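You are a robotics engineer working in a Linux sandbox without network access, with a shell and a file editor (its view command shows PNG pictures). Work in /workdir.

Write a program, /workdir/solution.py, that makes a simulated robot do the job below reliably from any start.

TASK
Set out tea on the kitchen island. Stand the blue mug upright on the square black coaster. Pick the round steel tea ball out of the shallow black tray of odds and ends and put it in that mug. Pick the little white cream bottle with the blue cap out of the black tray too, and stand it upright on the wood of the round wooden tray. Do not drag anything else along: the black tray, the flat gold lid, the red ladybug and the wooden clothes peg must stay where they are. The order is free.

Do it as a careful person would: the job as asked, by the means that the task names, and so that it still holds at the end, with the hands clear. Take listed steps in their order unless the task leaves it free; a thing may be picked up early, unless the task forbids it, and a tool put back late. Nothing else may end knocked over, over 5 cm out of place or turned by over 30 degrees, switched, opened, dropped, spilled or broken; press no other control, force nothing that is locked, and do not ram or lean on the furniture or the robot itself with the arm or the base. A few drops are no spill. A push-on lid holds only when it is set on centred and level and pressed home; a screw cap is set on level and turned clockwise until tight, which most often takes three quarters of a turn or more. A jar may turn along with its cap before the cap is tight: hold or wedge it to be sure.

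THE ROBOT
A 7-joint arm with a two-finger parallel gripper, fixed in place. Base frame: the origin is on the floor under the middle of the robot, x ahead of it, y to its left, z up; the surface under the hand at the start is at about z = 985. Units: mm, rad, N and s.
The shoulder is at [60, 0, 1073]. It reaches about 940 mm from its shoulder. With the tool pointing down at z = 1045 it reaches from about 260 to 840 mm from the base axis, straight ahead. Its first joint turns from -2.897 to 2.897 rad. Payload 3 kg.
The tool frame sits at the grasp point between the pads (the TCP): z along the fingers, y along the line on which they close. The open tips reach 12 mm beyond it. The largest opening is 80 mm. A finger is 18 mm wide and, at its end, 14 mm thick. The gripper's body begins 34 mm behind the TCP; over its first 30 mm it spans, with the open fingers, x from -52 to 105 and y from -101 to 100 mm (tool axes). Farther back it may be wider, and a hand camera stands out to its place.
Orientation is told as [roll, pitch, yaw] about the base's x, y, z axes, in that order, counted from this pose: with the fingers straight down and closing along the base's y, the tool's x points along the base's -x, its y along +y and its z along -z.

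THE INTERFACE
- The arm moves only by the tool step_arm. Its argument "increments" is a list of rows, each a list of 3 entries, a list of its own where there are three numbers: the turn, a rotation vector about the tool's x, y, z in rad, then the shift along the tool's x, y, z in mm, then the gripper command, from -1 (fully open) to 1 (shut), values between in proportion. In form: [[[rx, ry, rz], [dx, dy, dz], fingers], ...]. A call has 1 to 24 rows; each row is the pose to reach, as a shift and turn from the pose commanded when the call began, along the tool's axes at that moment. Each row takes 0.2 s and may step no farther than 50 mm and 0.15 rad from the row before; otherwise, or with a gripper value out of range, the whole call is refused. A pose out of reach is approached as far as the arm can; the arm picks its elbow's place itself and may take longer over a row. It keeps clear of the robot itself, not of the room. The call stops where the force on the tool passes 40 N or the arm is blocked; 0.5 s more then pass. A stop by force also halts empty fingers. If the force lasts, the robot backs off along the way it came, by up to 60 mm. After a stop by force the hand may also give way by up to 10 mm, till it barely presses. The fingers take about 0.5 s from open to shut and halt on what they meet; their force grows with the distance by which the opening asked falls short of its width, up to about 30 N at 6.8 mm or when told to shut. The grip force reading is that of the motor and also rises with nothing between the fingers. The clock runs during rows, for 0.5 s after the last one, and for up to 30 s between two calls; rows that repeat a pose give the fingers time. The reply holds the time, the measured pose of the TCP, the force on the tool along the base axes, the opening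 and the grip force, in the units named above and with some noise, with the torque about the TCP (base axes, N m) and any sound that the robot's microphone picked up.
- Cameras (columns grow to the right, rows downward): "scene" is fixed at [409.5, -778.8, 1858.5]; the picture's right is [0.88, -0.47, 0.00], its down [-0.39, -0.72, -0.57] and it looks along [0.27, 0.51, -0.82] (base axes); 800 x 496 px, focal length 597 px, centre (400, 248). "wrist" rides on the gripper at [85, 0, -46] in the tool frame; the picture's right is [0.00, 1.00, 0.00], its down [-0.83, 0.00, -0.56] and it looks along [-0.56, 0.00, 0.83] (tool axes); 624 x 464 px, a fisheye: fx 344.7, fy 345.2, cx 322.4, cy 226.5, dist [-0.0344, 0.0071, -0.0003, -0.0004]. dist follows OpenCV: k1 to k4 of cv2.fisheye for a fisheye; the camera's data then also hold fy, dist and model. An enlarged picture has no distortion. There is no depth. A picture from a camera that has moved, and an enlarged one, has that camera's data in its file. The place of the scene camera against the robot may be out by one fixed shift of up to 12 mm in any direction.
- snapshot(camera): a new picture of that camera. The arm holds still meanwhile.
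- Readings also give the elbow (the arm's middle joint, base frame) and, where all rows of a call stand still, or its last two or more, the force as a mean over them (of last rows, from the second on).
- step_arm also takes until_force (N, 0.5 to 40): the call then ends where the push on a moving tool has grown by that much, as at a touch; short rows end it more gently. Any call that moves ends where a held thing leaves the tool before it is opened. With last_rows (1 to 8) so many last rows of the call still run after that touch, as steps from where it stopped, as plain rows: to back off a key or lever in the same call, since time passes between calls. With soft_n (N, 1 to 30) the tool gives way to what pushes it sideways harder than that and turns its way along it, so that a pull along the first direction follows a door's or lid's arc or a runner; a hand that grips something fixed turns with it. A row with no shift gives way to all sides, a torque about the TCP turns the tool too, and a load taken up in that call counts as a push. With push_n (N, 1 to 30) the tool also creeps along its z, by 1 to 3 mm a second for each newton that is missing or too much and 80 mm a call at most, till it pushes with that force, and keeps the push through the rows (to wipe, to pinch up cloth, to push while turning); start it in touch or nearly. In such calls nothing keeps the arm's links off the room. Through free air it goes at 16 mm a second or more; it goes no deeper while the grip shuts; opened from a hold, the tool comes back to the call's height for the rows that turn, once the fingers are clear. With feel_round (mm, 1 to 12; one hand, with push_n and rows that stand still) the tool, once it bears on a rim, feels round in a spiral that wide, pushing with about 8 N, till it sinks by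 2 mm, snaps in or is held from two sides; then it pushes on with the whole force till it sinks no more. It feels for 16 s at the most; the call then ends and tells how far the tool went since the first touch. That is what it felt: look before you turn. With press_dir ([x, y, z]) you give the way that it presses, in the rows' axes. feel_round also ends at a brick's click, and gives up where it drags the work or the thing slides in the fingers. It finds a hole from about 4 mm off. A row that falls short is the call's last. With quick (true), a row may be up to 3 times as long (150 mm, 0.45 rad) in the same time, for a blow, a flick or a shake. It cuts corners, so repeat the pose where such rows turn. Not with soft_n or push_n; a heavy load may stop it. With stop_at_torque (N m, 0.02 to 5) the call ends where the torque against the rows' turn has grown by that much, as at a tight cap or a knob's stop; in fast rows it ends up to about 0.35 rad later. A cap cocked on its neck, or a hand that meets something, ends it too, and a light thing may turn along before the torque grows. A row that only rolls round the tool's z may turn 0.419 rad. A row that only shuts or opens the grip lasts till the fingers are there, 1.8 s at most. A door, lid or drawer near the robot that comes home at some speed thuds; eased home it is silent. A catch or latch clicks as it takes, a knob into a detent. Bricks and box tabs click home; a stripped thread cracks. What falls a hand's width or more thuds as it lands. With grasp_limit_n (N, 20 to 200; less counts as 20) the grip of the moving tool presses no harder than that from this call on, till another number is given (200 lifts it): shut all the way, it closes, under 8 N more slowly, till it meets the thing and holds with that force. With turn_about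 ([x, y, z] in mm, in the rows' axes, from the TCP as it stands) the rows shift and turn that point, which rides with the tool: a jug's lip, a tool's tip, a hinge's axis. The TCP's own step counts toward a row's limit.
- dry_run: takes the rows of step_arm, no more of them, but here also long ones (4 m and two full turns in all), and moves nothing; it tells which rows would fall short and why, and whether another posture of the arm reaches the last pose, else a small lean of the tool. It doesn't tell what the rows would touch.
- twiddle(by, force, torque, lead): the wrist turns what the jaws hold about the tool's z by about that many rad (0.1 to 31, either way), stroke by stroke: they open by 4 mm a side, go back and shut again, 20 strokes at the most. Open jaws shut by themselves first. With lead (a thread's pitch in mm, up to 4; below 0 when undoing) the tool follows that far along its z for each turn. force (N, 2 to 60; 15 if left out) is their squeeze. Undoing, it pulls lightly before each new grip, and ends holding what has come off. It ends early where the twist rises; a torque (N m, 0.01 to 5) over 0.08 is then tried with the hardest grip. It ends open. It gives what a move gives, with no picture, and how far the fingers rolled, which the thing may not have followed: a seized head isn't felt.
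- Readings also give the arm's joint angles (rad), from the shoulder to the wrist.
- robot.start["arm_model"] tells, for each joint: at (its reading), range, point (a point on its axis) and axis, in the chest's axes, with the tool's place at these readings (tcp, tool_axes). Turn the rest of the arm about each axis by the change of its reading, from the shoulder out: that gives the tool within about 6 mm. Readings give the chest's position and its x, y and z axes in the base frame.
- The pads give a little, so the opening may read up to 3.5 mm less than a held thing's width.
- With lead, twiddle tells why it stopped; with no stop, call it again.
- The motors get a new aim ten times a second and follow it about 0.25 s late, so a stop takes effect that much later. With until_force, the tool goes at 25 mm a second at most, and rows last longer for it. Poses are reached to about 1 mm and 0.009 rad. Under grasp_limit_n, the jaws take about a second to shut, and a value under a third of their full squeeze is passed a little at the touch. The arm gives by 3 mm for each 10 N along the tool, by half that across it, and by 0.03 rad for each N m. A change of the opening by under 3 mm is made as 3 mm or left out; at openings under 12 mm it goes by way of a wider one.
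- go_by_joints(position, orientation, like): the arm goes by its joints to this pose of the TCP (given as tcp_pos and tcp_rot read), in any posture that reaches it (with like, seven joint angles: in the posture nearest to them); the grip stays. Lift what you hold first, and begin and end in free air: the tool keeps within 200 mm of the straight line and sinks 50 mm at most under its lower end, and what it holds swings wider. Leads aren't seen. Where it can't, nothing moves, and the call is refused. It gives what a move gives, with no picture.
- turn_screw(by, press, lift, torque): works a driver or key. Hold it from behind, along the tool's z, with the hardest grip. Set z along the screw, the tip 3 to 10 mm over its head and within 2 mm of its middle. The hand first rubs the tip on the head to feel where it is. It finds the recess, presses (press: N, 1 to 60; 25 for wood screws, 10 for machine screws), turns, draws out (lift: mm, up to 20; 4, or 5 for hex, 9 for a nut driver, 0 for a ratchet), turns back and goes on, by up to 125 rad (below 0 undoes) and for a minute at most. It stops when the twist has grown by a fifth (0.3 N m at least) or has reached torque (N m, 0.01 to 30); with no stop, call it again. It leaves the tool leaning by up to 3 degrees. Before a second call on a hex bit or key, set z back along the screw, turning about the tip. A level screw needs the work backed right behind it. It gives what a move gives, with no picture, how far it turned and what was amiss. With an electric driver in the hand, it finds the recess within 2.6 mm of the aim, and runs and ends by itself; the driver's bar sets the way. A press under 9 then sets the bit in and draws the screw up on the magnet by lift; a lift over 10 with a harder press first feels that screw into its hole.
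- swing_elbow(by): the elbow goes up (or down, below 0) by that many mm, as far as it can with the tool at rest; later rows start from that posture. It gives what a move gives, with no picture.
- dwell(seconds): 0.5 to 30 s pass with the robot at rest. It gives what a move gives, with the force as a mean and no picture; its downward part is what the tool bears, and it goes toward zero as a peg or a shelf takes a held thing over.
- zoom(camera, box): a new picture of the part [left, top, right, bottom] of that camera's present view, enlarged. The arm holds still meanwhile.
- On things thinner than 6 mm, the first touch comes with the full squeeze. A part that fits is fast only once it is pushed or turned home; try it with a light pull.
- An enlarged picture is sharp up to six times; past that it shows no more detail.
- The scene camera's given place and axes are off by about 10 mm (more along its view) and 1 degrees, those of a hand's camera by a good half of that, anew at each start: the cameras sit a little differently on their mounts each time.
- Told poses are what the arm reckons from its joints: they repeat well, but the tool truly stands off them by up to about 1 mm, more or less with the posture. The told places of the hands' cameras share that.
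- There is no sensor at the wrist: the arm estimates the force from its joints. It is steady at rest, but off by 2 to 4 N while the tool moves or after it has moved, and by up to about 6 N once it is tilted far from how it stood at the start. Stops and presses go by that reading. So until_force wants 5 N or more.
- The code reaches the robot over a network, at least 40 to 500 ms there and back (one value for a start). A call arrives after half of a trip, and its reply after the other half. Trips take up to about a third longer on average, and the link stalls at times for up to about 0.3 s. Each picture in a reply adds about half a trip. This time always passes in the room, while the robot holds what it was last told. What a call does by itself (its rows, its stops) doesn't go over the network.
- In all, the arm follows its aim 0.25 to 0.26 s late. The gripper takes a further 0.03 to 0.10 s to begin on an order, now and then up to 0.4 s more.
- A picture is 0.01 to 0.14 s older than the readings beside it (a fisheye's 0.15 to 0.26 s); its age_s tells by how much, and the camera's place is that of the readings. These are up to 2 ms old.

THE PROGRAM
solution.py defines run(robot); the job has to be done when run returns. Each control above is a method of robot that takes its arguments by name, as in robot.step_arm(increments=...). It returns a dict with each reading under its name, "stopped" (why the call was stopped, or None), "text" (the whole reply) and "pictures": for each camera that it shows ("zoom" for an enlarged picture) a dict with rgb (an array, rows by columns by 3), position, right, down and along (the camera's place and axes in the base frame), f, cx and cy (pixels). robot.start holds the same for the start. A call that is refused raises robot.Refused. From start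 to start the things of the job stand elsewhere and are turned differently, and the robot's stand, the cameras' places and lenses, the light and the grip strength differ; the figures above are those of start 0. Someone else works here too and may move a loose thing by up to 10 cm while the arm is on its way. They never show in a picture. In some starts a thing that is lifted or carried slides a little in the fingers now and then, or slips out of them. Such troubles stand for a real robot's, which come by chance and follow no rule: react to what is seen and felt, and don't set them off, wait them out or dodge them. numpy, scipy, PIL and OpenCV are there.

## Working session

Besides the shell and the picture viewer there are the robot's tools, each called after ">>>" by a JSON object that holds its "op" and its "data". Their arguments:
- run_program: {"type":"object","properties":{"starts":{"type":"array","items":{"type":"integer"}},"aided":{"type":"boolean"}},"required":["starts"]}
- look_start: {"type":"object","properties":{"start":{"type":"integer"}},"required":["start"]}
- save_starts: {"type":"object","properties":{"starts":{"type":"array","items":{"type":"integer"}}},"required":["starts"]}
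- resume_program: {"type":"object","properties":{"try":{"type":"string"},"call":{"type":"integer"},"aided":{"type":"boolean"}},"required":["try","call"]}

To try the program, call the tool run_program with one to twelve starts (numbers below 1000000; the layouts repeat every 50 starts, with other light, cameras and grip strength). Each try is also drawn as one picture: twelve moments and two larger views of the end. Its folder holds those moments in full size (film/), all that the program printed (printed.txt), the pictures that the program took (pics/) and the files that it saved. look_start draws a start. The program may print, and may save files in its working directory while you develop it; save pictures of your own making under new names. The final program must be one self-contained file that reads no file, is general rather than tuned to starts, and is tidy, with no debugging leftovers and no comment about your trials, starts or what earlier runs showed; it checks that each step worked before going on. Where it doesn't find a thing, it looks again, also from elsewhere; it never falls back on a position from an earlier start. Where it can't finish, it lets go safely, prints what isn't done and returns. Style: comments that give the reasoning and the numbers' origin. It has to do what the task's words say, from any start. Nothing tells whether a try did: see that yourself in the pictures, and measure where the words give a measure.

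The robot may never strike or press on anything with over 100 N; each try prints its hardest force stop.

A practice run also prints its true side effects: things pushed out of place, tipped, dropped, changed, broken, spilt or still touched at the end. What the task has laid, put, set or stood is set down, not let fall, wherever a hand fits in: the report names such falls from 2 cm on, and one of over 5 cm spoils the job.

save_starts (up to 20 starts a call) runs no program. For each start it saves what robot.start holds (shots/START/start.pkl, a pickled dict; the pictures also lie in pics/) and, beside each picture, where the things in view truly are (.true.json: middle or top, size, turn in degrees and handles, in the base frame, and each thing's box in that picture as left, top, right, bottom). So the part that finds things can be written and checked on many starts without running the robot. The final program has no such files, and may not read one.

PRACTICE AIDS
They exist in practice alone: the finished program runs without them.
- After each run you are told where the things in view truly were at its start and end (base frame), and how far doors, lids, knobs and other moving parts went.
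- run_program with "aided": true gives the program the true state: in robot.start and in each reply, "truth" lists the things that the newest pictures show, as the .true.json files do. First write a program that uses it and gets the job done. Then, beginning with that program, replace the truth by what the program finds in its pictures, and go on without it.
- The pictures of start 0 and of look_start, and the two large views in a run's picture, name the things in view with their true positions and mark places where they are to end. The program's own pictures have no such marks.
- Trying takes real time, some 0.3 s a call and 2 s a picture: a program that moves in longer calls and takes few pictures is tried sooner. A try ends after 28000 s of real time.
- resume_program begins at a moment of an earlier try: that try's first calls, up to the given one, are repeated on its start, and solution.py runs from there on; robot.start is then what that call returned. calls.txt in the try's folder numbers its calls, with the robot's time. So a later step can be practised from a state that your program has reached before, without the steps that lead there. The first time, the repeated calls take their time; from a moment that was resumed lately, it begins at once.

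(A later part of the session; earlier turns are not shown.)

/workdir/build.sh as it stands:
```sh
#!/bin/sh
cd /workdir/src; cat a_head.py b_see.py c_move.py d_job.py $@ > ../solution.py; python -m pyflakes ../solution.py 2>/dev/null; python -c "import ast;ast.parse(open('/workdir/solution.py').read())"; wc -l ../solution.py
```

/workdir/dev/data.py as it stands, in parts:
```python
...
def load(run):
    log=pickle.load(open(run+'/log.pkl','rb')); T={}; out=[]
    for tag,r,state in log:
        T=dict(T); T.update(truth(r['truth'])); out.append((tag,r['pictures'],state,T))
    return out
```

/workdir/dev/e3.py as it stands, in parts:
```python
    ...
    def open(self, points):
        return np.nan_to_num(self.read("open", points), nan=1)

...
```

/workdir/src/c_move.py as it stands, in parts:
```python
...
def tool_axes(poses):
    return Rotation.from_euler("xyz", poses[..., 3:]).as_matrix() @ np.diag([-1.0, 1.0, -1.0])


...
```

>>> {"op": "run_program", "data": {"starts": [300,302,304,306,308,309,310,312,314,317,319,305]}}

```text
start 300: the program ran to its end; ended at 246 s after 90 calls; force stops 0; side effects: none; picture: runs/030_start300/film.png
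truly, at the start (base frame, mm): mug middle [651.0, -605.0, 1031.0], turned -11.0 degrees; slate coaster middle [770.0, -309.0, 1020.0], turned -29.0 degrees; tea ball middle [457.0, -415.0, 1009.0], turned -45.0 degrees; miniature bottle middle [523.0, -467.0, 1051.0], turned -45.0 degrees; wooden turntable tray middle [834.0, -225.0, 1002.0], turned -49.0 degrees; canning lid middle [414.0, -371.0, 990.0], turned -45.0 degrees; ladybug magnet middle [506.0, -424.0, 998.0], turned -45.0 degrees; clothes peg middle [468.0, -482.0, 994.0], turned -45.0 degrees; black drip tray middle [457.0, -415.0, 997.0], turned -45.0 degrees; dried flower bunch middle [876.0, -281.0, 1182.0], turned -49.0 degrees; jar candle middle [844.0, -176.0, 1063.0], turned -49.0 degrees
truly, at the end (base frame, mm): mug middle [782.0, -292.0, 1070.0], turned 60.0 degrees; slate coaster middle [770.0, -309.0, 1020.0], turned -29.0 degrees; tea ball middle [781.0, -306.0, 1050.0], turned 32.0 degrees; miniature bottle middle [724.0, -184.0, 1078.0], turned -45.0 degrees; wooden turntable tray middle [834.0, -225.0, 1002.0], turned -49.0 degrees; canning lid middle [414.0, -371.0, 990.0], turned -45.0 degrees; ladybug magnet middle [506.0, -424.0, 998.0], turned -45.0 degrees; clothes peg middle [468.0, -482.0, 994.0], turned -45.0 degrees; black drip tray middle [457.0, -415.0, 997.0], turned -45.0 degrees
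Tea is set out.

start 302: the program ran to its end; ended at 231 s after 95 calls; force stops 0; side effects: none; picture: runs/030_start302/film.png
truly, at the start (base frame, mm): mug middle [342.0, 526.0, 1031.0], turned -154.0 degrees; slate coaster middle [138.0, 599.0, 1020.0], turned 61.0 degrees; tea ball middle [244.0, 286.0, 1009.0], turned 45.0 degrees; miniature bottle middle [296.0, 352.0, 1051.0], turned 45.0 degrees; wooden turntable tray middle [54.0, 663.0, 1002.0], turned 41.0 degrees; canning lid middle [200.0, 243.0, 990.0], turned 45.0 degrees; ladybug magnet middle [252.0, 334.0, 998.0], turned 45.0 degrees; clothes peg middle [311.0, 297.0, 994.0], turned 45.0 degrees; black drip tray middle [244.0, 286.0, 997.0], turned 45.0 degrees; dried flower bunch middle [110.0, 705.0, 1182.0], turned 41.0 degrees; orange vase middle [110.0, 705.0, 1107.0], turned 41.0 degrees; jar candle middle [5.0, 673.0, 1063.0], turned 41.0 degrees; woven place mat middle [74.0, 654.0, 986.0], turned 41.0 degrees
truly, at the end (base frame, mm): mug middle [123.0, 591.0, 1070.0], turned -153.0 degrees; slate coaster middle [138.0, 599.0, 1020.0], turned 61.0 degrees; tea ball middle [137.0, 600.0, 1050.0], turned 41.0 degrees; miniature bottle middle [3.0, 562.0, 1078.0], turned 45.0 degrees; wooden turntable tray middle [53.0, 663.0, 1002.0], turned 41.0 degrees; canning lid middle [200.0, 243.0, 990.0], turned 45.0 degrees; ladybug magnet middle [252.0, 334.0, 998.0], turned 45.0 degrees; clothes peg middle [311.0, 297.0, 994.0], turned 45.0 degrees; black drip tray middle [244.0, 286.0, 997.0], turned 45.0 degrees; dried flower bunch middle [110.0, 705.0, 1182.0], turned 41.0 degrees
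Tea is set out.

start 304: the program ran to its end; ended at 213 s after 90 calls; force stops 0; side effects: none; picture: runs/030_start304/film.png
truly, at the start (base frame, mm): mug middle [821.0, 71.0, 1031.0], turned 115.0 degrees; slate coaster middle [596.0, 329.0, 1020.0], turned 16.0 degrees; tea ball middle [450.0, 33.0, 1009.0], turned 0.0 degrees; miniature bottle middle [533.0, 43.0, 1051.0], turned 0.0 degrees; wooden turntable tray middle [581.0, 434.0, 1002.0], turned -4.0 degrees; canning lid middle [388.0, 33.0, 990.0], turned 0.0 degrees; ladybug magnet middle [490.0, 61.0, 998.0], turned 0.0 degrees; clothes peg middle [505.0, -7.0, 994.0], turned 0.0 degrees; black drip tray middle [450.0, 33.0, 997.0], turned 0.0 degrees; dried flower bunch middle [651.0, 424.0, 1182.0], turned -4.0 degrees; orange vase middle [651.0, 424.0, 1107.0], turned -4.0 degrees; jar candle middle [554.0, 476.0, 1063.0], turned -4.0 degrees
truly, at the end (base frame, mm): mug middle [586.0, 345.0, 1070.0], turned 117.0 degrees; slate coaster middle [596.0, 330.0, 1020.0], turned 16.0 degrees; tea ball middle [595.0, 328.0, 1050.0], turned 22.0 degrees; miniature bottle middle [480.0, 395.0, 1078.0], turned 0.0 degrees; wooden turntable tray middle [581.0, 434.0, 1002.0], turned -4.0 degrees; canning lid middle [388.0, 33.0, 990.0], turned 0.0 degrees; ladybug magnet middle [490.0, 61.0, 998.0], turned 0.0 degrees; clothes peg middle [505.0, -7.0, 994.0], turned 0.0 degrees; black drip tray middle [450.0, 33.0, 997.0], turned 0.0 degrees; dried flower bunch middle [651.0, 424.0, 1182.0], turned -4.0 degrees
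truly, parts that move: right island drawer slides from 0 (shut) to 360 (open) mm: 0 at the start, 0 to 0 on the way, 0 at the end; left island drawer slides from 0 (shut) to 360 (open) mm: 0 at the start, 0 to 0 on the way, 0 at the end
Tea is set out.

start 306: the program ran to its end; ended at 227 s after 85 calls; force stops 0; side effects: none; picture: runs/030_start306/film.png
truly, at the start (base frame, mm): mug middle [564.0, 371.0, 1031.0], turned 31.0 degrees; slate coaster middle [142.0, 604.0, 1020.0], turned 61.0 degrees; tea ball middle [248.0, 291.0, 1009.0], turned 45.0 degrees; miniature bottle middle [300.0, 356.0, 1051.0], turned 45.0 degrees; wooden turntable tray middle [58.0, 667.0, 1002.0], turned 41.0 degrees; canning lid middle [204.0, 247.0, 990.0], turned 45.0 degrees; ladybug magnet middle [257.0, 339.0, 998.0], turned 45.0 degrees; clothes peg middle [315.0, 301.0, 994.0], turned 45.0 degrees; black drip tray middle [248.0, 291.0, 997.0], turned 45.0 degrees
truly, at the end (base frame, mm): mug middle [155.0, 619.0, 1070.0], turned 51.0 degrees; slate coaster middle [142.0, 604.0, 1020.0], turned 61.0 degrees; tea ball middle [132.0, 614.0, 1052.0], turned 69.0 degrees; miniature bottle middle [7.0, 567.0, 1078.0], turned 45.0 degrees; wooden turntable tray middle [58.0, 667.0, 1002.0], turned 41.0 degrees; canning lid middle [204.0, 247.0, 990.0], turned 45.0 degrees; ladybug magnet middle [257.0, 339.0, 998.0], turned 45.0 degrees; clothes peg middle [315.0, 301.0, 994.0], turned 45.0 degrees; black drip tray middle [248.0, 291.0, 997.0], turned 45.0 degrees; dried flower bunch middle [114.0, 709.0, 1182.0], turned 41.0 degrees
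Tea is set out.

start 308: the program ran to its end; ended at 233 s after 93 calls; force stops 0; side effects: none; picture: runs/030_start308/film.png
truly, at the start (base frame, mm): mug middle [624.0, 283.0, 1031.0], turned -86.0 degrees; slate coaster middle [247.0, 620.0, 1020.0], turned -42.0 degrees; tea ball middle [429.0, 329.0, 1009.0], turned 45.0 degrees; miniature bottle middle [480.0, 395.0, 1051.0], turned 45.0 degrees; wooden turntable tray middle [238.0, 706.0, 1002.0], turned 41.0 degrees; canning lid middle [385.0, 286.0, 990.0], turned 45.0 degrees; ladybug magnet middle [437.0, 378.0, 998.0], turned 45.0 degrees; clothes peg middle [496.0, 340.0, 994.0], turned 45.0 degrees; black drip tray middle [429.0, 329.0, 997.0], turned 45.0 degrees; dried flower bunch middle [294.0, 748.0, 1182.0], turned 41.0 degrees; jar candle middle [189.0, 716.0, 1063.0], turned 41.0 degrees; orange vase middle [294.0, 748.0, 1107.0], turned 41.0 degrees
truly, at the end (base frame, mm): mug middle [248.0, 601.0, 1070.0], turned -85.0 degrees; slate coaster middle [247.0, 620.0, 1020.0], turned -42.0 degrees; tea ball middle [243.0, 634.0, 1052.0], turned 35.0 degrees; miniature bottle middle [128.0, 646.0, 1078.0], turned 45.0 degrees; wooden turntable tray middle [238.0, 706.0, 1002.0], turned 41.0 degrees; canning lid middle [385.0, 286.0, 990.0], turned 45.0 degrees; ladybug magnet middle [437.0, 378.0, 998.0], turned 45.0 degrees; clothes peg middle [496.0, 340.0, 994.0], turned 45.0 degrees; black drip tray middle [429.0, 329.0, 997.0], turned 45.0 degrees; dried flower bunch middle [294.0, 748.0, 1182.0], turned 41.0 degrees
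Tea is set out.

start 309: the program ran to its end; ended at 238 s after 90 calls; force stops 0; side effects: none; picture: runs/030_start309/film.png
truly, at the start (base frame, mm): mug middle [741.0, 580.0, 1031.0], turned -11.0 degrees; slate coaster middle [237.0, 554.0, 1020.0], turned -48.0 degrees; tea ball middle [419.0, 288.0, 1009.0], turned 45.0 degrees; miniature bottle middle [471.0, 354.0, 1051.0], turned 45.0 degrees; wooden turntable tray middle [229.0, 664.0, 1002.0], turned 41.0 degrees; canning lid middle [375.0, 244.0, 990.0], turned 45.0 degrees; ladybug magnet middle [428.0, 336.0, 998.0], turned 45.0 degrees; clothes peg middle [486.0, 298.0, 994.0], turned 45.0 degrees; black drip tray middle [419.0, 288.0, 997.0], turned 45.0 degrees; dried flower bunch middle [285.0, 706.0, 1182.0], turned 41.0 degrees; orange vase middle [285.0, 706.0, 1107.0], turned 41.0 degrees; jar candle middle [180.0, 675.0, 1063.0], turned 41.0 degrees; woven place mat middle [250.0, 655.0, 986.0], turned 41.0 degrees
truly, at the end (base frame, mm): mug middle [255.0, 551.0, 1070.0], turned -11.0 degrees; slate coaster middle [237.0, 554.0, 1020.0], turned -48.0 degrees; tea ball middle [229.0, 552.0, 1048.0], turned 70.0 degrees; miniature bottle middle [108.0, 626.0, 1078.0], turned 45.0 degrees; wooden turntable tray middle [229.0, 664.0, 1002.0], turned 41.0 degrees; canning lid middle [375.0, 244.0, 990.0], turned 45.0 degrees; ladybug magnet middle [428.0, 336.0, 998.0], turned 45.0 degrees; clothes peg middle [486.0, 298.0, 994.0], turned 45.0 degrees; black drip tray middle [419.0, 288.0, 997.0], turned 45.0 degrees; dried flower bunch middle [285.0, 706.0, 1182.0], turned 41.0 degrees
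Tea is set out.

start 310: the program ran to its end; ended at 515 s after 185 calls; force stops 0; side effects: mug tipped; mug was dropped, not set down; picture: runs/030_start310/film.png
truly, at the start (base frame, mm): mug middle [576.0, 703.0, 1031.0], turned -90.0 degrees; slate coaster middle [337.0, 798.0, 1020.0], turned 61.0 degrees; tea ball middle [443.0, 485.0, 1009.0], turned 45.0 degrees; miniature bottle middle [494.0, 551.0, 1051.0], turned 45.0 degrees; wooden turntable tray middle [252.0, 861.0, 1002.0], turned 41.0 degrees; canning lid middle [399.0, 441.0, 990.0], turned 45.0 degrees; ladybug magnet middle [451.0, 533.0, 998.0], turned 45.0 degrees; clothes peg middle [510.0, 496.0, 994.0], turned 45.0 degrees; black drip tray middle [443.0, 485.0, 997.0], turned 45.0 degrees
truly, at the end (base frame, mm): mug middle [560.0, 670.0, 1015.0], turned -115.0 degrees; slate coaster middle [337.0, 798.0, 1020.0], turned 61.0 degrees; miniature bottle middle [200.0, 770.0, 1078.0], turned 45.0 degrees; wooden turntable tray middle [252.0, 861.0, 1002.0], turned 41.0 degrees; canning lid middle [399.0, 441.0, 990.0], turned 45.0 degrees; ladybug magnet middle [451.0, 533.0, 998.0], turned 45.0 degrees; clothes peg middle [510.0, 496.0, 994.0], turned 45.0 degrees; black drip tray middle [443.0, 485.0, 997.0], turned 45.0 degrees
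Trouble: the arm was stopped: stopped in row 5: the held thing left the tool; the commanded pose is now the measured one
Trouble: the mug is not to be seen
Trouble: the mug is not to be seen
Trouble: the mug is not to be seen
Trouble: the mug is not to be seen
Trouble: the mug is not to be seen
Not done: the tea ball in the mug; the mug on the coaster.

start 312: the program ran to its end; ended at 235 s after 87 calls; force stops 0; side effects: none; picture: runs/030_start312/film.png
truly, at the start (base frame, mm): mug middle [837.0, -302.0, 1031.0], turned 17.0 degrees; slate coaster middle [596.0, 138.0, 1020.0], turned 16.0 degrees; tea ball middle [450.0, -158.0, 1009.0], turned 0.0 degrees; miniature bottle middle [533.0, -148.0, 1051.0], turned 0.0 degrees; wooden turntable tray middle [581.0, 243.0, 1002.0], turned -4.0 degrees; canning lid middle [388.0, -158.0, 990.0], turned 0.0 degrees; ladybug magnet middle [490.0, -130.0, 998.0], turned 0.0 degrees; clothes peg middle [505.0, -198.0, 994.0], turned 0.0 degrees; black drip tray middle [450.0, -158.0, 997.0], turned 0.0 degrees
truly, at the end (base frame, mm): mug middle [592.0, 157.0, 1070.0], turned 100.0 degrees; slate coaster middle [596.0, 139.0, 1020.0], turned 16.0 degrees; tea ball middle [608.0, 140.0, 1048.0], turned 69.0 degrees; miniature bottle middle [481.0, 204.0, 1078.0], turned 0.0 degrees; wooden turntable tray middle [581.0, 243.0, 1002.0], turned -4.0 degrees; canning lid middle [388.0, -158.0, 990.0], turned 0.0 degrees; ladybug magnet middle [490.0, -130.0, 998.0], turned 0.0 degrees; clothes peg middle [505.0, -198.0, 994.0], turned 0.0 degrees; black drip tray middle [450.0, -158.0, 997.0], turned 0.0 degrees; dried flower bunch middle [651.0, 233.0, 1182.0], turned -4.0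 degrees
Tea is set out.

start 314: the program ran to its end; ended at 264 s after 95 calls; force stops 0; side effects: none; picture: runs/030_start314/film.png
truly, at the start (base frame, mm): mug middle [503.0, 131.0, 1031.0], turned 122.0 degrees; slate coaster middle [519.0, 525.0, 1020.0], turned -29.0 degrees; tea ball middle [206.0, 419.0, 1009.0], turned -45.0 degrees; miniature bottle middle [272.0, 367.0, 1051.0], turned -45.0 degrees; wooden turntable tray middle [583.0, 609.0, 1002.0], turned -49.0 degrees; canning lid middle [163.0, 462.0, 990.0], turned -45.0 degrees; ladybug magnet middle [255.0, 410.0, 998.0], turned -45.0 degrees; clothes peg middle [217.0, 351.0, 994.0], turned -45.0 degrees; black drip tray middle [206.0, 419.0, 997.0], turned -45.0 degrees; dried flower bunch middle [625.0, 553.0, 1182.0], turned -49.0 degrees
truly, at the end (base frame, mm): mug middle [509.0, 541.0, 1070.0], turned 123.0 degrees; slate coaster middle [519.0, 525.0, 1020.0], turned -29.0 degrees; tea ball middle [519.0, 526.0, 1050.0], turned -45.0 degrees; miniature bottle middle [492.0, 649.0, 1078.0], turned -44.0 degrees; wooden turntable tray middle [583.0, 609.0, 1002.0], turned -49.0 degrees; canning lid middle [163.0, 462.0, 990.0], turned -45.0 degrees; ladybug magnet middle [255.0, 410.0, 998.0], turned -45.0 degrees; clothes peg middle [217.0, 351.0, 994.0], turned -45.0 degrees; black drip tray middle [206.0, 419.0, 997.0], turned -45.0 degrees; dried flower bunch middle [625.0, 553.0, 1182.0], turned -49.0 degrees
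Tea is set out.

start 317: the program ran to its end; ended at 265 s after 96 calls; force stops 0; side effects: none; picture: runs/030_start317/film.png
truly, at the start (base frame, mm): mug middle [823.0, -161.0, 1031.0], turned 170.0 degrees; slate coaster middle [596.0, 139.0, 1020.0], turned 16.0 degrees; tea ball middle [450.0, -157.0, 1009.0], turned 0.0 degrees; miniature bottle middle [533.0, -147.0, 1051.0], turned 0.0 degrees; wooden turntable tray middle [581.0, 244.0, 1002.0], turned -4.0 degrees; canning lid middle [388.0, -157.0, 990.0], turned 0.0 degrees; ladybug magnet middle [490.0, -129.0, 998.0], turned 0.0 degrees; clothes peg middle [505.0, -197.0, 994.0], turned 0.0 degrees; black drip tray middle [450.0, -157.0, 997.0], turned 0.0 degrees; dried flower bunch middle [651.0, 234.0, 1182.0], turned -4.0 degrees; orange vase middle [651.0, 234.0, 1107.0], turned -4.0 degrees; jar candle middle [554.0, 286.0, 1063.0], turned -4.0 degrees; woven place mat middle [590.0, 223.0, 986.0], turned -4.0 degrees
truly, at the end (base frame, mm): mug middle [575.0, 137.0, 1070.0], turned -170.0 degrees; slate coaster middle [596.0, 140.0, 1020.0], turned 16.0 degrees; tea ball middle [593.0, 141.0, 1050.0], turned 41.0 degrees; miniature bottle middle [482.0, 204.0, 1078.0], turned 0.0 degrees; wooden turntable tray middle [581.0, 244.0, 1002.0], turned -4.0 degrees; canning lid middle [388.0, -157.0, 990.0], turned 0.0 degrees; ladybug magnet middle [490.0, -129.0, 998.0], turned 0.0 degrees; clothes peg middle [505.0, -197.0, 994.0], turned 0.0 degrees; black drip tray middle [450.0, -157.0, 997.0], turned 0.0 degrees; dried flower bunch middle [651.0, 234.0, 1182.0], turned -4.0 degrees
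Trouble: the ball is no longer where it was
Tea is set out.

start 319: the program ran to its end; ended at 234 s after 91 calls; force stops 0; side effects: none; picture: runs/030_start319/film.png
truly, at the start (base frame, mm): mug middle [884.0, -335.0, 1031.0], turned -125.0 degrees; slate coaster middle [646.0, 33.0, 1020.0], turned 16.0 degrees; tea ball middle [500.0, -263.0, 1009.0], turned 0.0 degrees; miniature bottle middle [583.0, -253.0, 1051.0], turned 0.0 degrees; wooden turntable tray middle [631.0, 138.0, 1002.0], turned -4.0 degrees; canning lid middle [438.0, -263.0, 990.0], turned 0.0 degrees; ladybug magnet middle [540.0, -235.0, 998.0], turned 0.0 degrees; clothes peg middle [555.0, -303.0, 994.0], turned 0.0 degrees; black drip tray middle [500.0, -263.0, 997.0], turned 0.0 degrees; dried flower bunch middle [701.0, 128.0, 1182.0], turned -4.0 degrees; orange vase middle [701.0, 128.0, 1107.0], turned -4.0 degrees; jar candle middle [604.0, 180.0, 1063.0], turned -4.0 degrees; woven place mat middle [640.0, 117.0, 986.0], turned -4.0 degrees
truly, at the end (base frame, mm): mug middle [646.0, 14.0, 1070.0], turned -94.0 degrees; slate coaster middle [646.0, 33.0, 1020.0], turned 16.0 degrees; tea ball middle [640.0, 22.0, 1048.0], turned -76.0 degrees; miniature bottle middle [510.0, 178.0, 1078.0], turned 0.0 degrees; wooden turntable tray middle [632.0, 138.0, 1002.0], turned -4.0 degrees; canning lid middle [438.0, -263.0, 990.0], turned 0.0 degrees; ladybug magnet middle [540.0, -235.0, 998.0], turned 0.0 degrees; clothes peg middle [555.0, -303.0, 994.0], turned 0.0 degrees; black drip tray middle [500.0, -263.0, 997.0], turned 0.0 degrees; dried flower bunch middle [701.0, 128.0, 1182.0], turned -4.0 degrees
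truly, parts that move: right island drawer slides from 0 (shut) to 360 (open) mm: 0 at the start, 0 to 0 on the way, 0 at the end
Tea is set out.

start 305: the program ran to its end; ended at 221 s after 91 calls; force stops 0; side effects: none; picture: runs/030_start305/film.png
truly, at the start (base frame, mm): mug middle [528.0, 593.0, 1031.0], turned 143.0 degrees; slate coaster middle [120.0, 723.0, 1020.0], turned 61.0 degrees; tea ball middle [226.0, 410.0, 1009.0], turned 45.0 degrees; miniature bottle middle [278.0, 476.0, 1051.0], turned 45.0 degrees; wooden turntable tray middle [36.0, 786.0, 1002.0], turned 41.0 degrees; canning lid middle [183.0, 366.0, 990.0], turned 45.0 degrees; ladybug magnet middle [235.0, 458.0, 998.0], turned 45.0 degrees; clothes peg middle [294.0, 421.0, 994.0], turned 45.0 degrees; black drip tray middle [226.0, 410.0, 997.0], turned 45.0 degrees
truly, at the end (base frame, mm): mug middle [106.0, 734.0, 1070.0], turned 143.0 degrees; slate coaster middle [120.0, 723.0, 1020.0], turned 61.0 degrees; tea ball middle [134.0, 730.0, 1052.0], turned 55.0 degrees; miniature bottle middle [-6.0, 685.0, 1078.0], turned 45.0 degrees; wooden turntable tray middle [36.0, 786.0, 1002.0], turned 41.0 degrees; canning lid middle [183.0, 366.0, 990.0], turned 45.0 degrees; ladybug magnet middle [235.0, 458.0, 998.0], turned 45.0 degrees; clothes peg middle [294.0, 421.0, 994.0], turned 45.0 degrees; black drip tray middle [226.0, 410.0, 997.0], turned 45.0 degrees
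truly, parts that move: right island drawer slides from 0 (shut) to 360 (open) mm: 0 at the start, 0 to 0 on the way, 0 at the end
Tea is set out.
```

View /workdir/runs/030_start310/film.png

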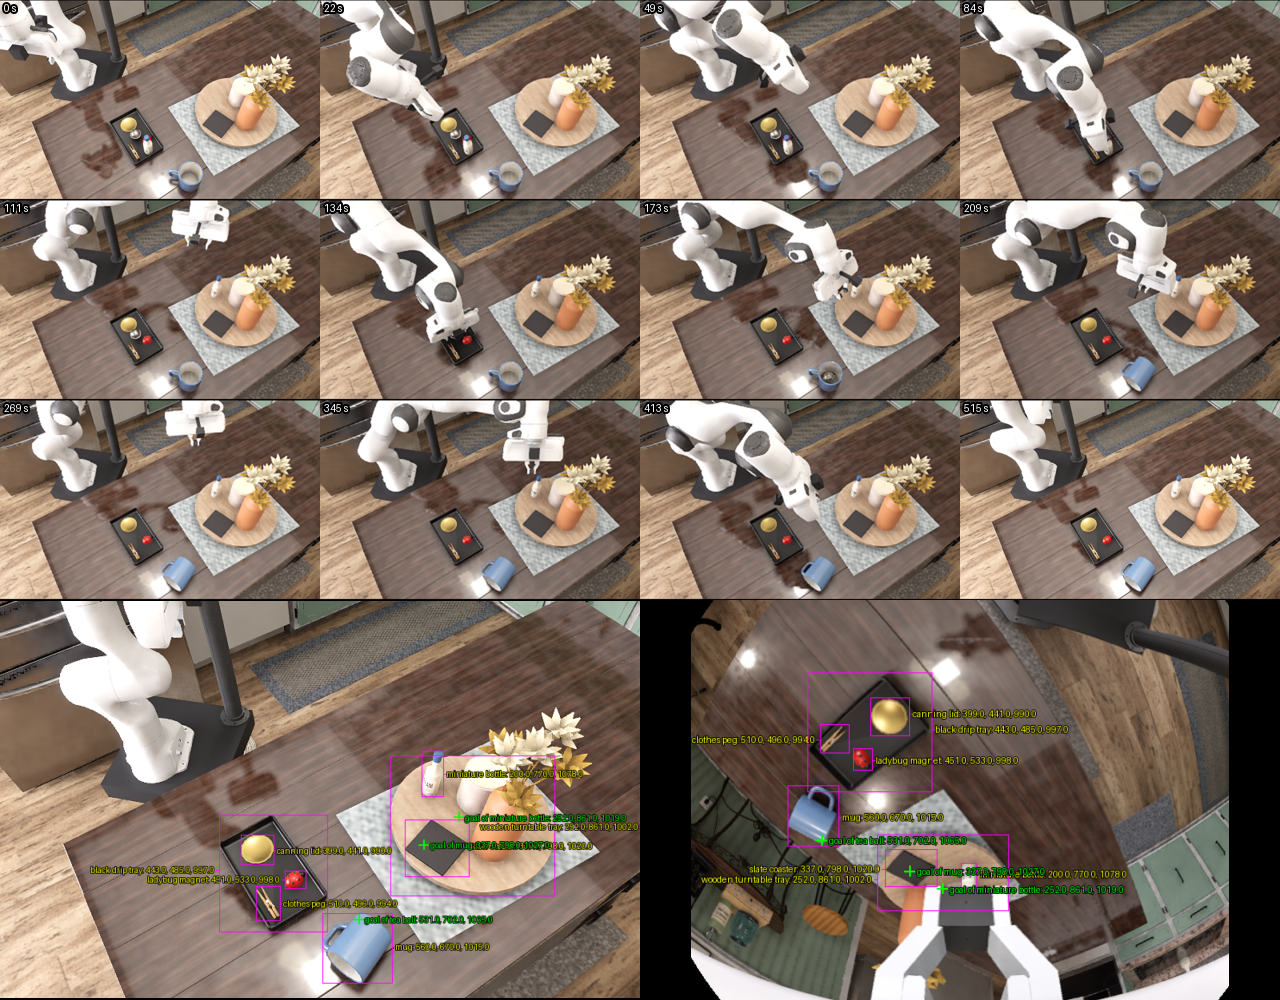

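```bash
cd /workdir/runs/030_start310; ls . pics | head -80; sed -n 45,90p calls.txt | cut -c1-260
```

```text
.:
calls.txt
film
film.png
pics
printed.txt
solution.py

pics:
000_scene.json
000_scene.png
000_wrist.json
000_wrist.png
003_wrist.json
003_wrist.png
004_scene.json
004_scene.png
006_wrist.json
006_wrist.png
007_scene.json
007_scene.png
010_wrist.json
010_wrist.png
013_wrist.json
013_wrist.png
015_wrist.json
015_wrist.png
018_wrist.json
018_wrist.png
022_wrist.json
022_wrist.png
025_wrist.json
025_wrist.png
027_wrist.json
027_wrist.png
031_wrist.json
031_wrist.png
033_wrist.json
033_wrist.png
036_wrist.json
036_wrist.png
040_wrist.json
040_wrist.png
056_wrist.json
056_wrist.png
059_wrist.json
059_wrist.png
061_wrist.json
061_wrist.png
065_wrist.json
065_wrist.png
071_wrist.json
071_wrist.png
084_wrist.json
084_wrist.png
089_wrist.json
089_wrist.png
091_wrist.json
091_wrist.png
095_wrist.json
095_wrist.png
101_wrist.json
101_wrist.png
108_wrist.json
108_wrist.png
112_wrist.json
112_wrist.png
114_wrist.json
114_wrist.png
118_wrist.json
118_wrist.png
120_wrist.json
120_wrist.png
125_wrist.json
125_wrist.png
127_wrist.json
127_wrist.png
131_wrist.json
131_wrist.png
133_wrist.json
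45 117.1 s snapshot
46 120.0 s step_arm
47 120.1 s snapshot
48 126.5 s step_arm
49 128.9 s step_arm
50 129.0 s snapshot
51 133.6 s step_arm
52 135.0 s step_arm
53 136.6 s step_arm
54 139.4 s step_arm
55 139.5 s snapshot
56 143.8 s step_arm
57 144.8 s step_arm
58 146.2 s step_arm
59 147.3 s step_arm
60 148.5 s step_arm
61 150.1 s step_arm
62 151.5 s step_arm
63 157.4 s step_arm
64 162.6 s step_arm
65 162.7 s snapshot
66 166.9 s step_arm
67 169.4 s go_by_joints
68 173.2 s step_arm
69 173.3 s snapshot
70 176.9 s step_arm
71 177.0 s snapshot
72 183.4 s step_arm
73 188.5 s step_arm
74 188.6 s snapshot
75 193.3 s step_arm
76 194.8 s step_arm
77 196.0 s step_arm
78 198.6 s step_arm
79 198.7 s snapshot
80 200.4 s step_arm
81 201.6 s step_arm
82 203.1 s step_arm
83 208.8 s step_arm
84 212.4 s step_arm
85 212.5 s snapshot
86 218.6 s step_arm
87 223.8 s step_arm
88 223.9 s snapshot
89 229.0 s step_arm
90 229.1 s snapshot
```

```bash
cd /workdir/runs/030_start310; ls film; python - <<'EOF'
import cv2, json, numpy as np
ims=[]
for n in ('091','095','101','108'):
    j=json.load(open(f'pics/{n}_wrist.json')); print(n, {k:j[k] for k in j if k in('position','along','age_s')})
    ims.append(cv2.imread(f'pics/{n}_wrist.png'))
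cv2.imwrite('/workdir/dev/m1.png', np.vstack([np.hstack(ims[:2]),np.hstack(ims[2:])]))
EOF
```

```text
00_0s.png
01_22s.png
02_49s.png
03_84s.png
04_111s.png
05_134s.png
06_173s.png
07_209s.png
08_269s.png
09_345s.png
10_413s.png
11_515s.png
091 {'position': [573.1, 712.1, 1289.7], 'along': [-0.0464, -0.0528, -0.9975], 'age_s': 0.183}
095 {'position': [515.9, 617.8, 1109.6], 'along': [0.7088, 0.6012, -0.3689], 'age_s': 0.191}
101 {'position': [426.8, 612.3, 1072.3], 'along': [0.3152, 0.8739, -0.37], 'age_s': 0.19}
108 {'position': [374.9, 749.9, 1289.1], 'along': [-0.0551, -0.0456, -0.9974], 'age_s': 0.182}
```

View /workdir/dev/m1.png

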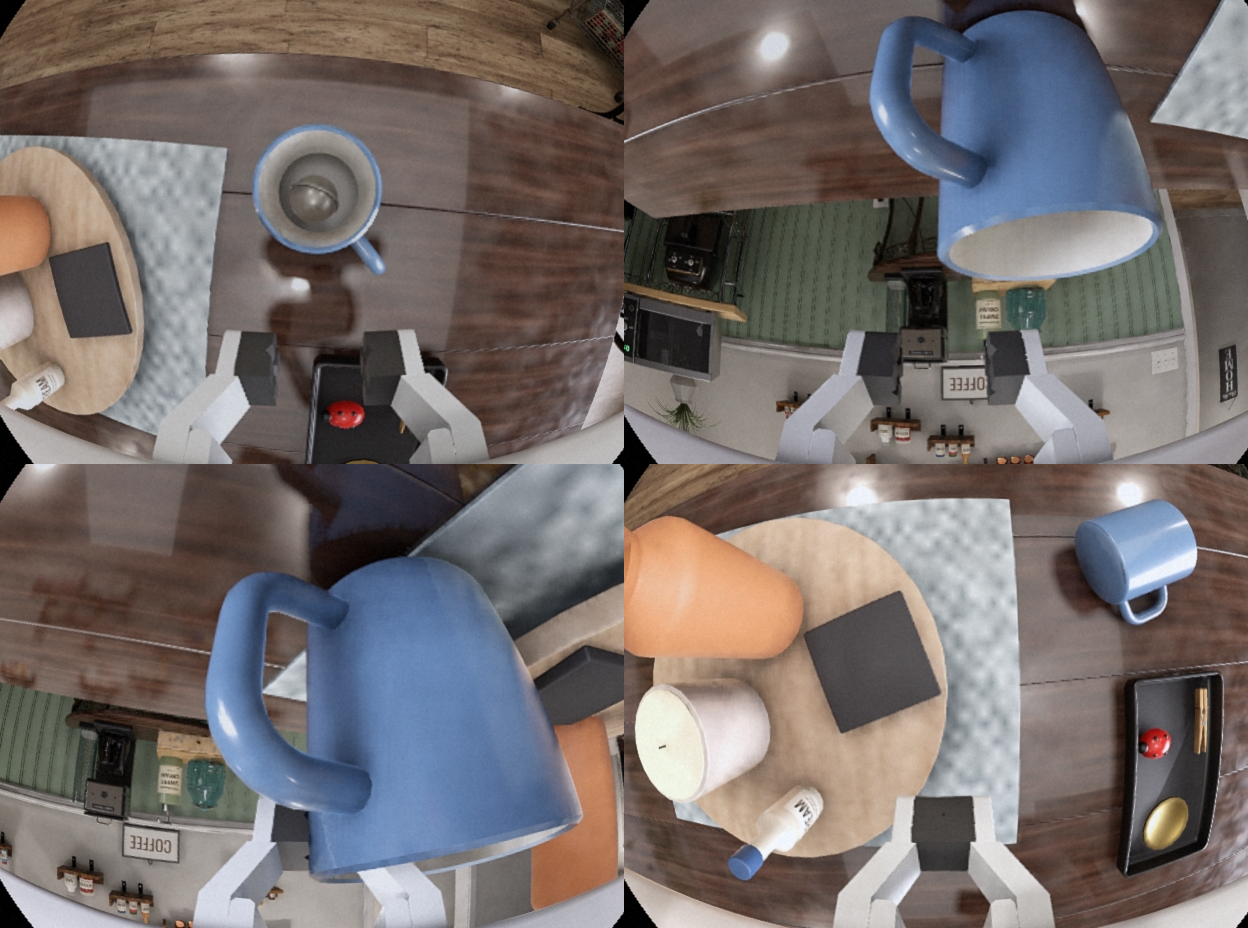

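```bash
cd /workdir; cat src/z_dev.py; cat src/x2.py; ./build.sh z_dev.py
```

```text
_run = run
def run(robot):
    import sys, pickle, time, traceback, inspect
    sys.stdout = open("out.txt", "w", buffering=1)
    log = []; T = {}; moves = []
    N = {'mug':'mug','slate coaster':'coaster','tea ball':'ball','miniature bottle':'bottle','canning lid':'lid','ladybug magnet':'ladybug','black drip tray':'tray','wooden turntable tray':'wood','orange vase':'vase','jar candle':'candle','clothes peg':'peg'}
    def upd(r):
        for o in r.get('truth') or []:
            n = N.get(o['name'])
            if not n: continue
            y = np.radians(o['yaw']); c = np.array(o['centre'][:2], float)
            if n == 'mug': c -= 19.5*np.array([np.cos(y), np.sin(y)])
            q = np.r_[c, o['centre'][2]-20 if n == 'ball' else o['foot_top_z'][0], y, o['tilt']]
            if n in T and np.linalg.norm(q[:3]-T[n][:3]) > 4: print('   ~', n, (q-T[n])[:3].round(), 'z', q[2], 'tilt', o['tilt'])
            T[n] = q
    upd(robot.start)
    class R:
        Refused = robot.Refused; start = robot.start
        def __getattr__(s, k): return getattr(robot, k)
        def snapshot(s, camera):
            r = robot.snapshot(camera=camera); upd(r)
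            tag = '<'.join(f.function for f in inspect.stack()[2:5])
            log.append((tag, r['pictures'][camera], dict(T), J[0].mount.copy(), np.median(J[0].casts, 0), {k: v.copy() for k, v in J[0].at.items()}))
            print('#%d' % (len(log)-1), tag, J[0].arm.pose[:3].round(), np.degrees(J[0].arm.pose[3:]).round(), 't', J[0].arm.readings['time_s'])
            return r
        def go_by_joints(s, **k):
            q = J[0].arm.readings['joint angles']
            try: r = robot.go_by_joints(**k)
            except robot.Refused as e: print('UNTWIST refused', q, e); raise
            print('UNTWIST', q, '->', r['joint angles'], r['tcp_pos'], r['stopped']); return r
        def step_arm(s, **k):
            p0 = J[0].arm.pose.copy(); r = robot.step_arm(**k); moves.append((p0, k, {a: b for a, b in r.items() if a not in ('pictures', 'truth')}))
            if 'short' in r['text'] or 'reach' in r['text']: print('    TEXT', r['text'][:900].replace('\n', ' | '))
            if r['stopped'] or not np.any([i[1] for i in k['increments']]): print('    arm', r['tcp_pos'], 'w', r['gripper_width'], 'F', r['ft_force'], (r['stopped'] or '')[:60])
            return r
    J = []; init = Job.__init__
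    def init2(s, r): J.append(s); init(s, r)
    Job.__init__ = init2
    keep = {k: getattr(Job, k) for k in ('pick_up', 'set_down', 'check_hold')}; G = {}
    def rel(s, tag):
        if not robot.start.get('truth'): return
        r = robot.snapshot(camera='wrist'); n = s.held
        o = [o for o in r['truth'] if N.get(o['name']) == n]
        log.append((tag, r['pictures']['wrist'], dict(T), s.mount.copy(), np.median(s.casts, 0), {k: v.copy() for k, v in s.at.items()}))
        if not o: print('REL #%d' % (len(log)-1), n, tag, 'unseen', s.arm.width); return
        d = (np.array(o[0]['centre']) - s.arm.pose[:3]) @ tool_axes(s.arm.pose)
        print('REL #%d' % (len(log)-1), n, tag, 'lean %.0f w %.1f' % (-np.degrees(s.arm.pose[4]), s.arm.width), (d - G['d']).round(), 'tilt', o[0]['tilt'])
    def pu(s, name, grip, *a):
        if name in T:
            c = T[name][:3] + {'mug': 46, 'bottle': 62.5, 'ball': 20}[name] * UP + (name == 'mug') * 19.5 * heading(T[name][3]); G['d'] = (c - grip[:3]) @ tool_axes(grip)
        keep['pick_up'](s, name, grip, *a); rel(s, 'lifted')
    def sd(s, *a): rel(s, 'hover'); keep['set_down'](s, *a)
    Job.pick_up, Job.set_down = pu, sd
    _find = find
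    def find2(views, name, around, radius, level, enough=None):
        if 'calibrate' in [f.function for f in inspect.stack(0)[1:3]] or 'survey_black_tray' in [f.function for f in inspect.stack(0)[2:4]]: return _find(views, name, around, radius, level, enough)
        q = _find(views, name, around, radius, level, -9)
        if q is None: print('    find', name, 'not in view'); return None
        sc = max([match(v, LOOKS[name], q) for v in views if v.shows(q[:3]+LOOKS[name].height*UP)[0]] or [0]); ok = sc >= (enough or LOOKS[name].enough)
        print('    find', name, '%.2f' % sc, 'err %s' % (q-T[name][:4])[:3].round(1) if name in T else q[:3].round(), '' if ok else 'NO')
        return q if ok else None
    globals()['find'] = find2
    _hd = handle_direction
    def hd(v, m):
        h = _hd(v, m); print('    handle', h if h is None or 'mug' not in T else np.degrees(wrap(h-T['mug'][3])).round()); return h
    globals()['handle_direction'] = hd
    t0 = time.process_time()
    try: globals().get('experiment', _run)(R())
    except Exception: traceback.print_exc(file=sys.stdout)
    finally:
        Job.__init__ = init; [setattr(Job, k, v) for k, v in keep.items()]; globals().update(find=_find, handle_direction=_hd)
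    print('cpu', round(time.process_time()-t0), 'mount', J[0].mount.round(3)); pickle.dump(log, open('log.pkl', 'wb')); pickle.dump(moves, open('moves.pkl', 'wb'))


def run(robot):
    arm = Arm(robot); yaw, lean = arm.pose[5], -arm.pose[4]
    def truth():
        for cam in ("scene", "wrist"):
            for o in robot.snapshot(camera=cam)["truth"]:
                if o["name"] == "mug":
                    y = np.radians(o["yaw"])
                    return np.r_[np.array(o["centre"][:2]) - 19.5 * heading(y)[:2], o["centre"][2] - 46, y], o["tilt"]
    A, B = np.array([560, 715, ISLAND]), np.array([660, 540, ISLAND])
    mug, _ = truth()
    side = np.sign(np.cross(heading(yaw), arm.pose[:3] - mug[:3])[2])
    for n in range(14):
        H = (18, 30)[n % 2]
        mug[2] = ISLAND
        pick = rim_grip(mug, yaw, lean, side); arm.opening = 26; log = "H %d" % H
        arm.move(backed_off(pick)); arm.move(pick, step=12); arm.grip(0)
        a, b = [shifted(pick, q - mug[:3] + H * UP) for q in (A, B)]
        try:
            arm.move(shifted(pick, H * UP), step=12)
            arm.move(b, a, b, a, step=30)
            q, tilt = truth(); log += " held w %.1f slid %.0f tilt %d" % (arm.width, ISLAND + H - q[2], tilt)
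            arm.feel(shifted(a, -(H + 8) * UP), 7)
        except Trouble as t:
            log += " LOST " + str(t)[20:70]
        arm.grip(26); arm.move(backed_off(arm.pose, 40))
        mug, tilt = truth(); print(log, "| end tilt", tilt, "hdl %.0f" % np.degrees(mug[3]))
        if tilt > 10: break
1382 ../solution.py
```

>>> {"op": "run_program", "data": {"starts": [310], "aided": true}}

```text
start 310: the program ran to its end; ended at 295 s after 135 calls; force stops 0; side effects: none; picture: runs/031_start310/film.png
truly, at the start (base frame, mm): mug middle [576.0, 703.0, 1031.0], turned -90.0 degrees; slate coaster middle [337.0, 798.0, 1020.0], turned 61.0 degrees; tea ball middle [443.0, 485.0, 1009.0], turned 45.0 degrees; miniature bottle middle [494.0, 551.0, 1051.0], turned 45.0 degrees; wooden turntable tray middle [252.0, 861.0, 1002.0], turned 41.0 degrees; canning lid middle [399.0, 441.0, 990.0], turned 45.0 degrees; ladybug magnet middle [451.0, 533.0, 998.0], turned 45.0 degrees; clothes peg middle [510.0, 496.0, 994.0], turned 45.0 degrees; black drip tray middle [443.0, 485.0, 997.0], turned 45.0 degrees
truly, at the end (base frame, mm): mug middle [343.0, 780.0, 1070.0], turned -67.0 degrees; slate coaster middle [337.0, 798.0, 1020.0], turned 61.0 degrees; tea ball middle [337.0, 791.0, 1048.0], turned 105.0 degrees; miniature bottle middle [201.0, 771.0, 1078.0], turned 45.0 degrees; wooden turntable tray middle [252.0, 861.0, 1002.0], turned 41.0 degrees; canning lid middle [399.0, 441.0, 990.0], turned 45.0 degrees; ladybug magnet middle [451.0, 533.0, 998.0], turned 45.0 degrees; clothes peg middle [510.0, 496.0, 994.0], turned 45.0 degrees; black drip tray middle [443.0, 485.0, 997.0], turned 45.0 degrees
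```

```bash
cd /workdir/runs/031_start310; grep -v "^    find" out.txt | cut -c1-200 | tail -62
```

```text
#18 look_at<locate<locate_mug [ 495.  672. 1201.] [ -0.  30. 210.] t 115.2
    handle 0.0
#19 look_at<locate<ball_is_in [ 393.  456. 1136.] [  0.  30. 210.] t 118.2
   ~ ball [-20.  22.   0.] z 989.0 tilt 0
#20 confirm<put_ball_in<achieve [ 445.  484. 1070.] [ 0.  0. 40.] t 126.9
Trouble: the ball is no longer where it was
#21 look_at<locate<locate_mug [ 496.  673. 1200.] [ -0.  30. 210.] t 136.9
    handle 0.0
#22 look_at<locate<ball_is_in [ 374.  480. 1136.] [ -0.  30. 210.] t 140.0
UNTWIST [0.262, -0.312, 0.524, 1.372, 0.171, 2.032, -2.655] -> [0.97, -0.255, 0.024, 1.375, 0.003, 2.016, -2.498] [275.1, 336.7, 1434.0] None
#23 confirm<put_ball_in<achieve [ 439.  491. 1067.] [20. -0. 40.] t 153.3
    arm [425.6, 504.2, 1014.7] w 36.7 F [0.4, -0.7, 0.9] 
REL #24 ball lifted lean -0 w 36.2 [ 0. -0.  0.] tilt 4
   ~ ball [152. 214. 110.] z 1099.0 tilt 47
#25 put_ball_in<achieve<run [ 573.  718. 1124.] [  0. -40.  40.] t 164.6
    arm [572.2, 716.7, 1078.3] w 36.0 F [0.7, 1.5, 1.7] stopped in row 18: the force on the tool changed by as much 
    arm [572.1, 717.0, 1078.5] w 36.0 F [1.2, 0.7, 0.6] stopped in row 4: the force on the tool changed by as much a
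    arm [572.6, 716.2, 1080.5] w 42.7 F [2.9, 0.5, 1.4] 
    arm [572.5, 716.3, 1080.5] w 26.2 F [1.4, 1.1, 0.8] 
   ~ ball [   0.   -5. -110.] z 989.0 tilt 63
#26 look_at<locate<locate_mug [ 538.  676. 1204.] [ -0.  30. 230.] t 188.4
    handle -1.0
#27 look_at<locate<set_mug [ 291.  714. 1146.] [  0.  30. 240.] t 191.7
#28 look_at<locate<locate_mug [ 518.  649. 1200.] [ -0.  30. 230.] t 195.2
    handle 2.0
#29 confirm<set_mug<achieve [ 591.  685. 1118.] [  0. -34.  40.] t 207.0
    arm [600.3, 691.2, 1062.3] w 6.1 F [2.9, 1.9, 0.8] 
REL #30 mug lifted lean 34 w 6.1 [ 0. -1.  1.] tilt 2
   ~ mug [-150.   -0.   10.] z 995.0 tilt 5
   ~ ball [-146.    0.   16.] z 1005.0 tilt 67
#31 set_mug<achieve<run [ 459.  704. 1080.] [  1. -34.  70.] t 217.1
REL #32 mug hover lean 34 w 5.8 [-1. -2.  8.] tilt 8
    arm [370.3, 783.2, 1110.3] w 5.8 F [3.1, 1.1, -1.0] stopped in row 7: the force on the tool changed by as much a
    arm [370.1, 783.3, 1110.3] w 5.8 F [1.9, 1.4, -1.2] stopped in row 4: the force on the tool changed by as much a
    arm [370.2, 783.3, 1110.3] w 25.7 F [1.5, 0.8, 0.0] 
   ~ mug [-83.  91.  29.] z 1024.0 tilt 0
   ~ ball [-84.  90.  23.] z 1028.0 tilt 63
#33 look_at<locate<mug_is_set [ 288.  716. 1238.] [  0.  30. 240.] t 236.9
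#34 look_at<mug_is_set<achieve [ 283.  704. 1216.] [ -0.  30. 240.] t 239.0
#35 look_at<locate<locate_mug [ 312.  723. 1239.] [  0.  30. 250.] t 241.4
    handle 2.0
#36 confirm<set_mug<achieve [ 381.  792. 1156.] [  0. -34.  80.] t 252.5
    arm [381.9, 803.4, 1100.4] w 6.1 F [1.2, -0.2, 1.5] 
REL #37 mug lifted lean 34 w 6.1 [ 1. -2.  1.] tilt 2
   ~ mug [ 3. -1. 16.] z 1040.0 tilt 2
   ~ ball [ 4. -2. 18.] z 1046.0 tilt 64
#38 set_mug<achieve<run [ 383.  804. 1120.] [ -1. -34.  80.] t 260.2
REL #39 mug hover lean 34 w 6.1 [ 2. -3.  0.] tilt 2
    arm [372.1, 790.0, 1101.8] w 6.1 F [1.9, 0.0, -1.1] stopped in row 9: the force on the tool changed by as much a
    arm [370.9, 790.2, 1101.7] w 6.1 F [1.8, 0.0, 0.1] stopped in row 5: the force on the tool changed by as much a
    arm [371.7, 790.2, 1101.5] w 26.2 F [1.0, -0.9, -0.1] 
   ~ mug [-11. -14. -16.] z 1024.0 tilt 0
   ~ ball [-12. -13. -18.] z 1028.0 tilt 63
#40 look_at<locate<mug_is_set [ 287.  717. 1239.] [ -0.  30. 240.] t 279.9
#41 look_at<mug_is_set<achieve [ 283.  703. 1216.] [ -0.  30. 240.] t 281.9
#42 look_at<locate<bottle_is_set [ 173.  720. 1258.] [  0.  30. 240.] t 284.5
#43 look_at<locate<locate_mug [ 290.  716. 1239.] [  0.  30. 240.] t 286.9
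    handle 1.0
#44 look_at<locate<mug_is_set [ 289.  716. 1240.] [  0.  30. 240.] t 288.9
#45 look_at<mug_is_set<achieve [ 284.  703. 1215.] [  0.  30. 240.] t 291.2
Tea is set out.
cpu 42 mount [ 1.318e+00  1.919e+00 -4.207e+00  1.000e-03 -2.000e-03 -7.000e-03]
```

```bash
cd /workdir/dev; cat > t_hop.py <<'EOF'
import sys, pickle, json, numpy as np, cv2
sys.path.insert(0,'/workdir'); import solution as S
np.set_printoptions(suppress=True, precision=1, linewidth=150)
mv=pickle.load(open('/workdir/runs/031_start310/moves.pkl','rb'))
log=pickle.load(open('/workdir/runs/031_start310/log.pkl','rb'))
for p0,k,r in mv:
    if 207<r['time_s']<226:
        ax=S.tool_axes(p0)
        print('t',r['time_s'],'from',p0[:3],np.degrees(p0[3:]), 'rows',len(k['increments']),'w',r['gripper_width'],r['ft_force'],r['wrist_torque'])
        if len(k['increments'])<14:
            for t,s,g in k['increments']: print('     ',p0[:3]+ax@np.array(s))
for i in (29,30,31,32):
    tag,pic,T,mount,cast,at=log[i]; print(i,tag,T['mug'],at['mug'],at['wood'],at['coaster'])
cv2.imwrite('m1.png',np.vstack([np.hstack([log[i][1]['rgb'][...,::-1] for i in (30,31)]),np.hstack([log[32][1]['rgb'][...,::-1],cv2.imread('/workdir/runs/030_start310/pics/101_wrist.png')])]))
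EOF
python t_hop.py
```

```text
t 211.9 from [ 591.2  684.6 1118.2] [  0.1 -34.   40.2] rows 20 w 26.2 [1.6, 0.6, 0.0] [-0.39, -0.11, 0.15]
t 213.3 from [ 600.6  691.  1060.7] [  0.1 -34.   40.2] rows 3 w 6.1 [2.9, 1.9, 0.8] [-0.05, -0.02, 0.0]
      [ 600.6  691.  1060.7]
      [ 600.6  691.  1060.7]
      [ 600.6  691.  1060.7]
t 214.5 from [ 600.3  691.2 1062.3] [  0.7 -34.1  39.3] rows 3 w 6.1 [0.5, 0.3, -3.4] [-0.33, -0.36, -0.09]
      [ 600.4  691.  1071.7]
      [ 600.6  690.8 1081. ]
      [ 600.6  690.8 1081. ]
t 217.1 from [ 601.   691.  1079.7] [ -1.  -34.   40.7] rows 7 w 6.0 [0.8, 2.2, -3.7] [-0.31, -0.27, -0.03]
      [ 577.5  693.1 1079.7]
      [ 554.   695.3 1079.7]
      [ 530.5  697.4 1079.7]
      [ 507.   699.6 1079.7]
      [ 483.5  701.7 1079.7]
      [ 459.9  703.9 1079.7]
      [ 459.9  703.9 1079.7]
t 219.7 from [ 459.4  703.9 1080.3] [  0.5 -34.2  69.8] rows 8 w 5.8 [1.2, 0.9, -2.3] [-0.39, -0.2, -0.02]
      [ 459.4  703.9 1100.3]
      [ 459.4  703.9 1120.3]
      [ 437.   723.9 1120.2]
      [ 414.7  743.9 1120.2]
      [ 392.3  763.9 1120.1]
      [ 369.9  783.9 1120. ]
      [ 369.9  783.9 1120. ]
      [ 369.9  783.9 1120. ]
t 221.9 from [ 370.2  784.  1119.2] [ -0.1 -33.8  70.1] rows 12 w 5.8 [3.1, 1.1, -1.0] [-0.35, 0.01, 0.14]
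      [ 370.2  784.  1116.4]
      [ 370.2  784.  1113.7]
      [ 370.1  784.  1110.9]
      [ 370.1  784.  1108.1]
      [ 370.1  783.9 1105.4]
      [ 370.1  783.9 1102.6]
      [ 370.1  783.9 1099.8]
      [ 370.   783.9 1097.1]
      [ 370.   783.9 1094.3]
      [ 370.   783.9 1091.5]
      [ 370.   783.9 1088.8]
      [ 369.9  783.9 1086. ]
t 222.9 from [ 370.3  783.2 1110.3] [  0.  -33.7  70. ] rows 2 w 5.8 [2.5, 1.4, -2.6] [-0.4, 0.04, -0.04]
      [ 370.3  783.2 1113.3]
      [ 370.3  783.2 1113.3]
t 224.4 from [ 370.7  783.5 1113.3] [ -0.1 -33.8  70.1] rows 10 w 5.8 [1.9, 1.4, -1.2] [-0.3, -0.05, 0.13]
      [ 370.6  783.5 1110.6]
      [ 370.5  783.6 1107.8]
      [ 370.5  783.6 1105.1]
      [ 370.4  783.6 1102.4]
      [ 370.3  783.7 1099.7]
      [ 370.2  783.7 1096.9]
      [ 370.2  783.8 1094.2]
      [ 370.1  783.8 1091.5]
      [ 370.   783.8 1088.7]
      [ 369.9  783.9 1086. ]
t 225.6 from [ 370.1  783.3 1110.3] [  0.  -33.7  70. ] rows 3 w 25.7 [1.5, 0.8, 0.0] [-0.22, -0.16, -0.01]
      [ 370.1  783.3 1110.3]
      [ 370.1  783.3 1110.3]
      [ 370.1  783.3 1110.3]
29 confirm<set_mug<achieve [576.7 722.4 985.   -1.7   0. ] [577.5 721.  985.    4.7] [252.2 860.6 985.    0. ] [ 337.6  797.4 1016.     1.1]
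30 lifted [576.7 722.4 985.   -1.7   0. ] [577.5 721.  985.    4.7] [252.2 860.6 985.    0. ] [ 337.6  797.4 1016.     1.1]
31 set_mug<achieve<run [426.4 721.9 995.   -1.2   5. ] [577.5 721.  985.    4.7] [252.2 860.6 985.    0. ] [ 337.6  797.4 1016.     1.1]
32 hover [426.4 721.9 995.   -1.2   5. ] [577.5 721.  985.    4.7] [252.2 860.6 985.    0. ] [ 337.6  797.4 1016.     1.1]
```

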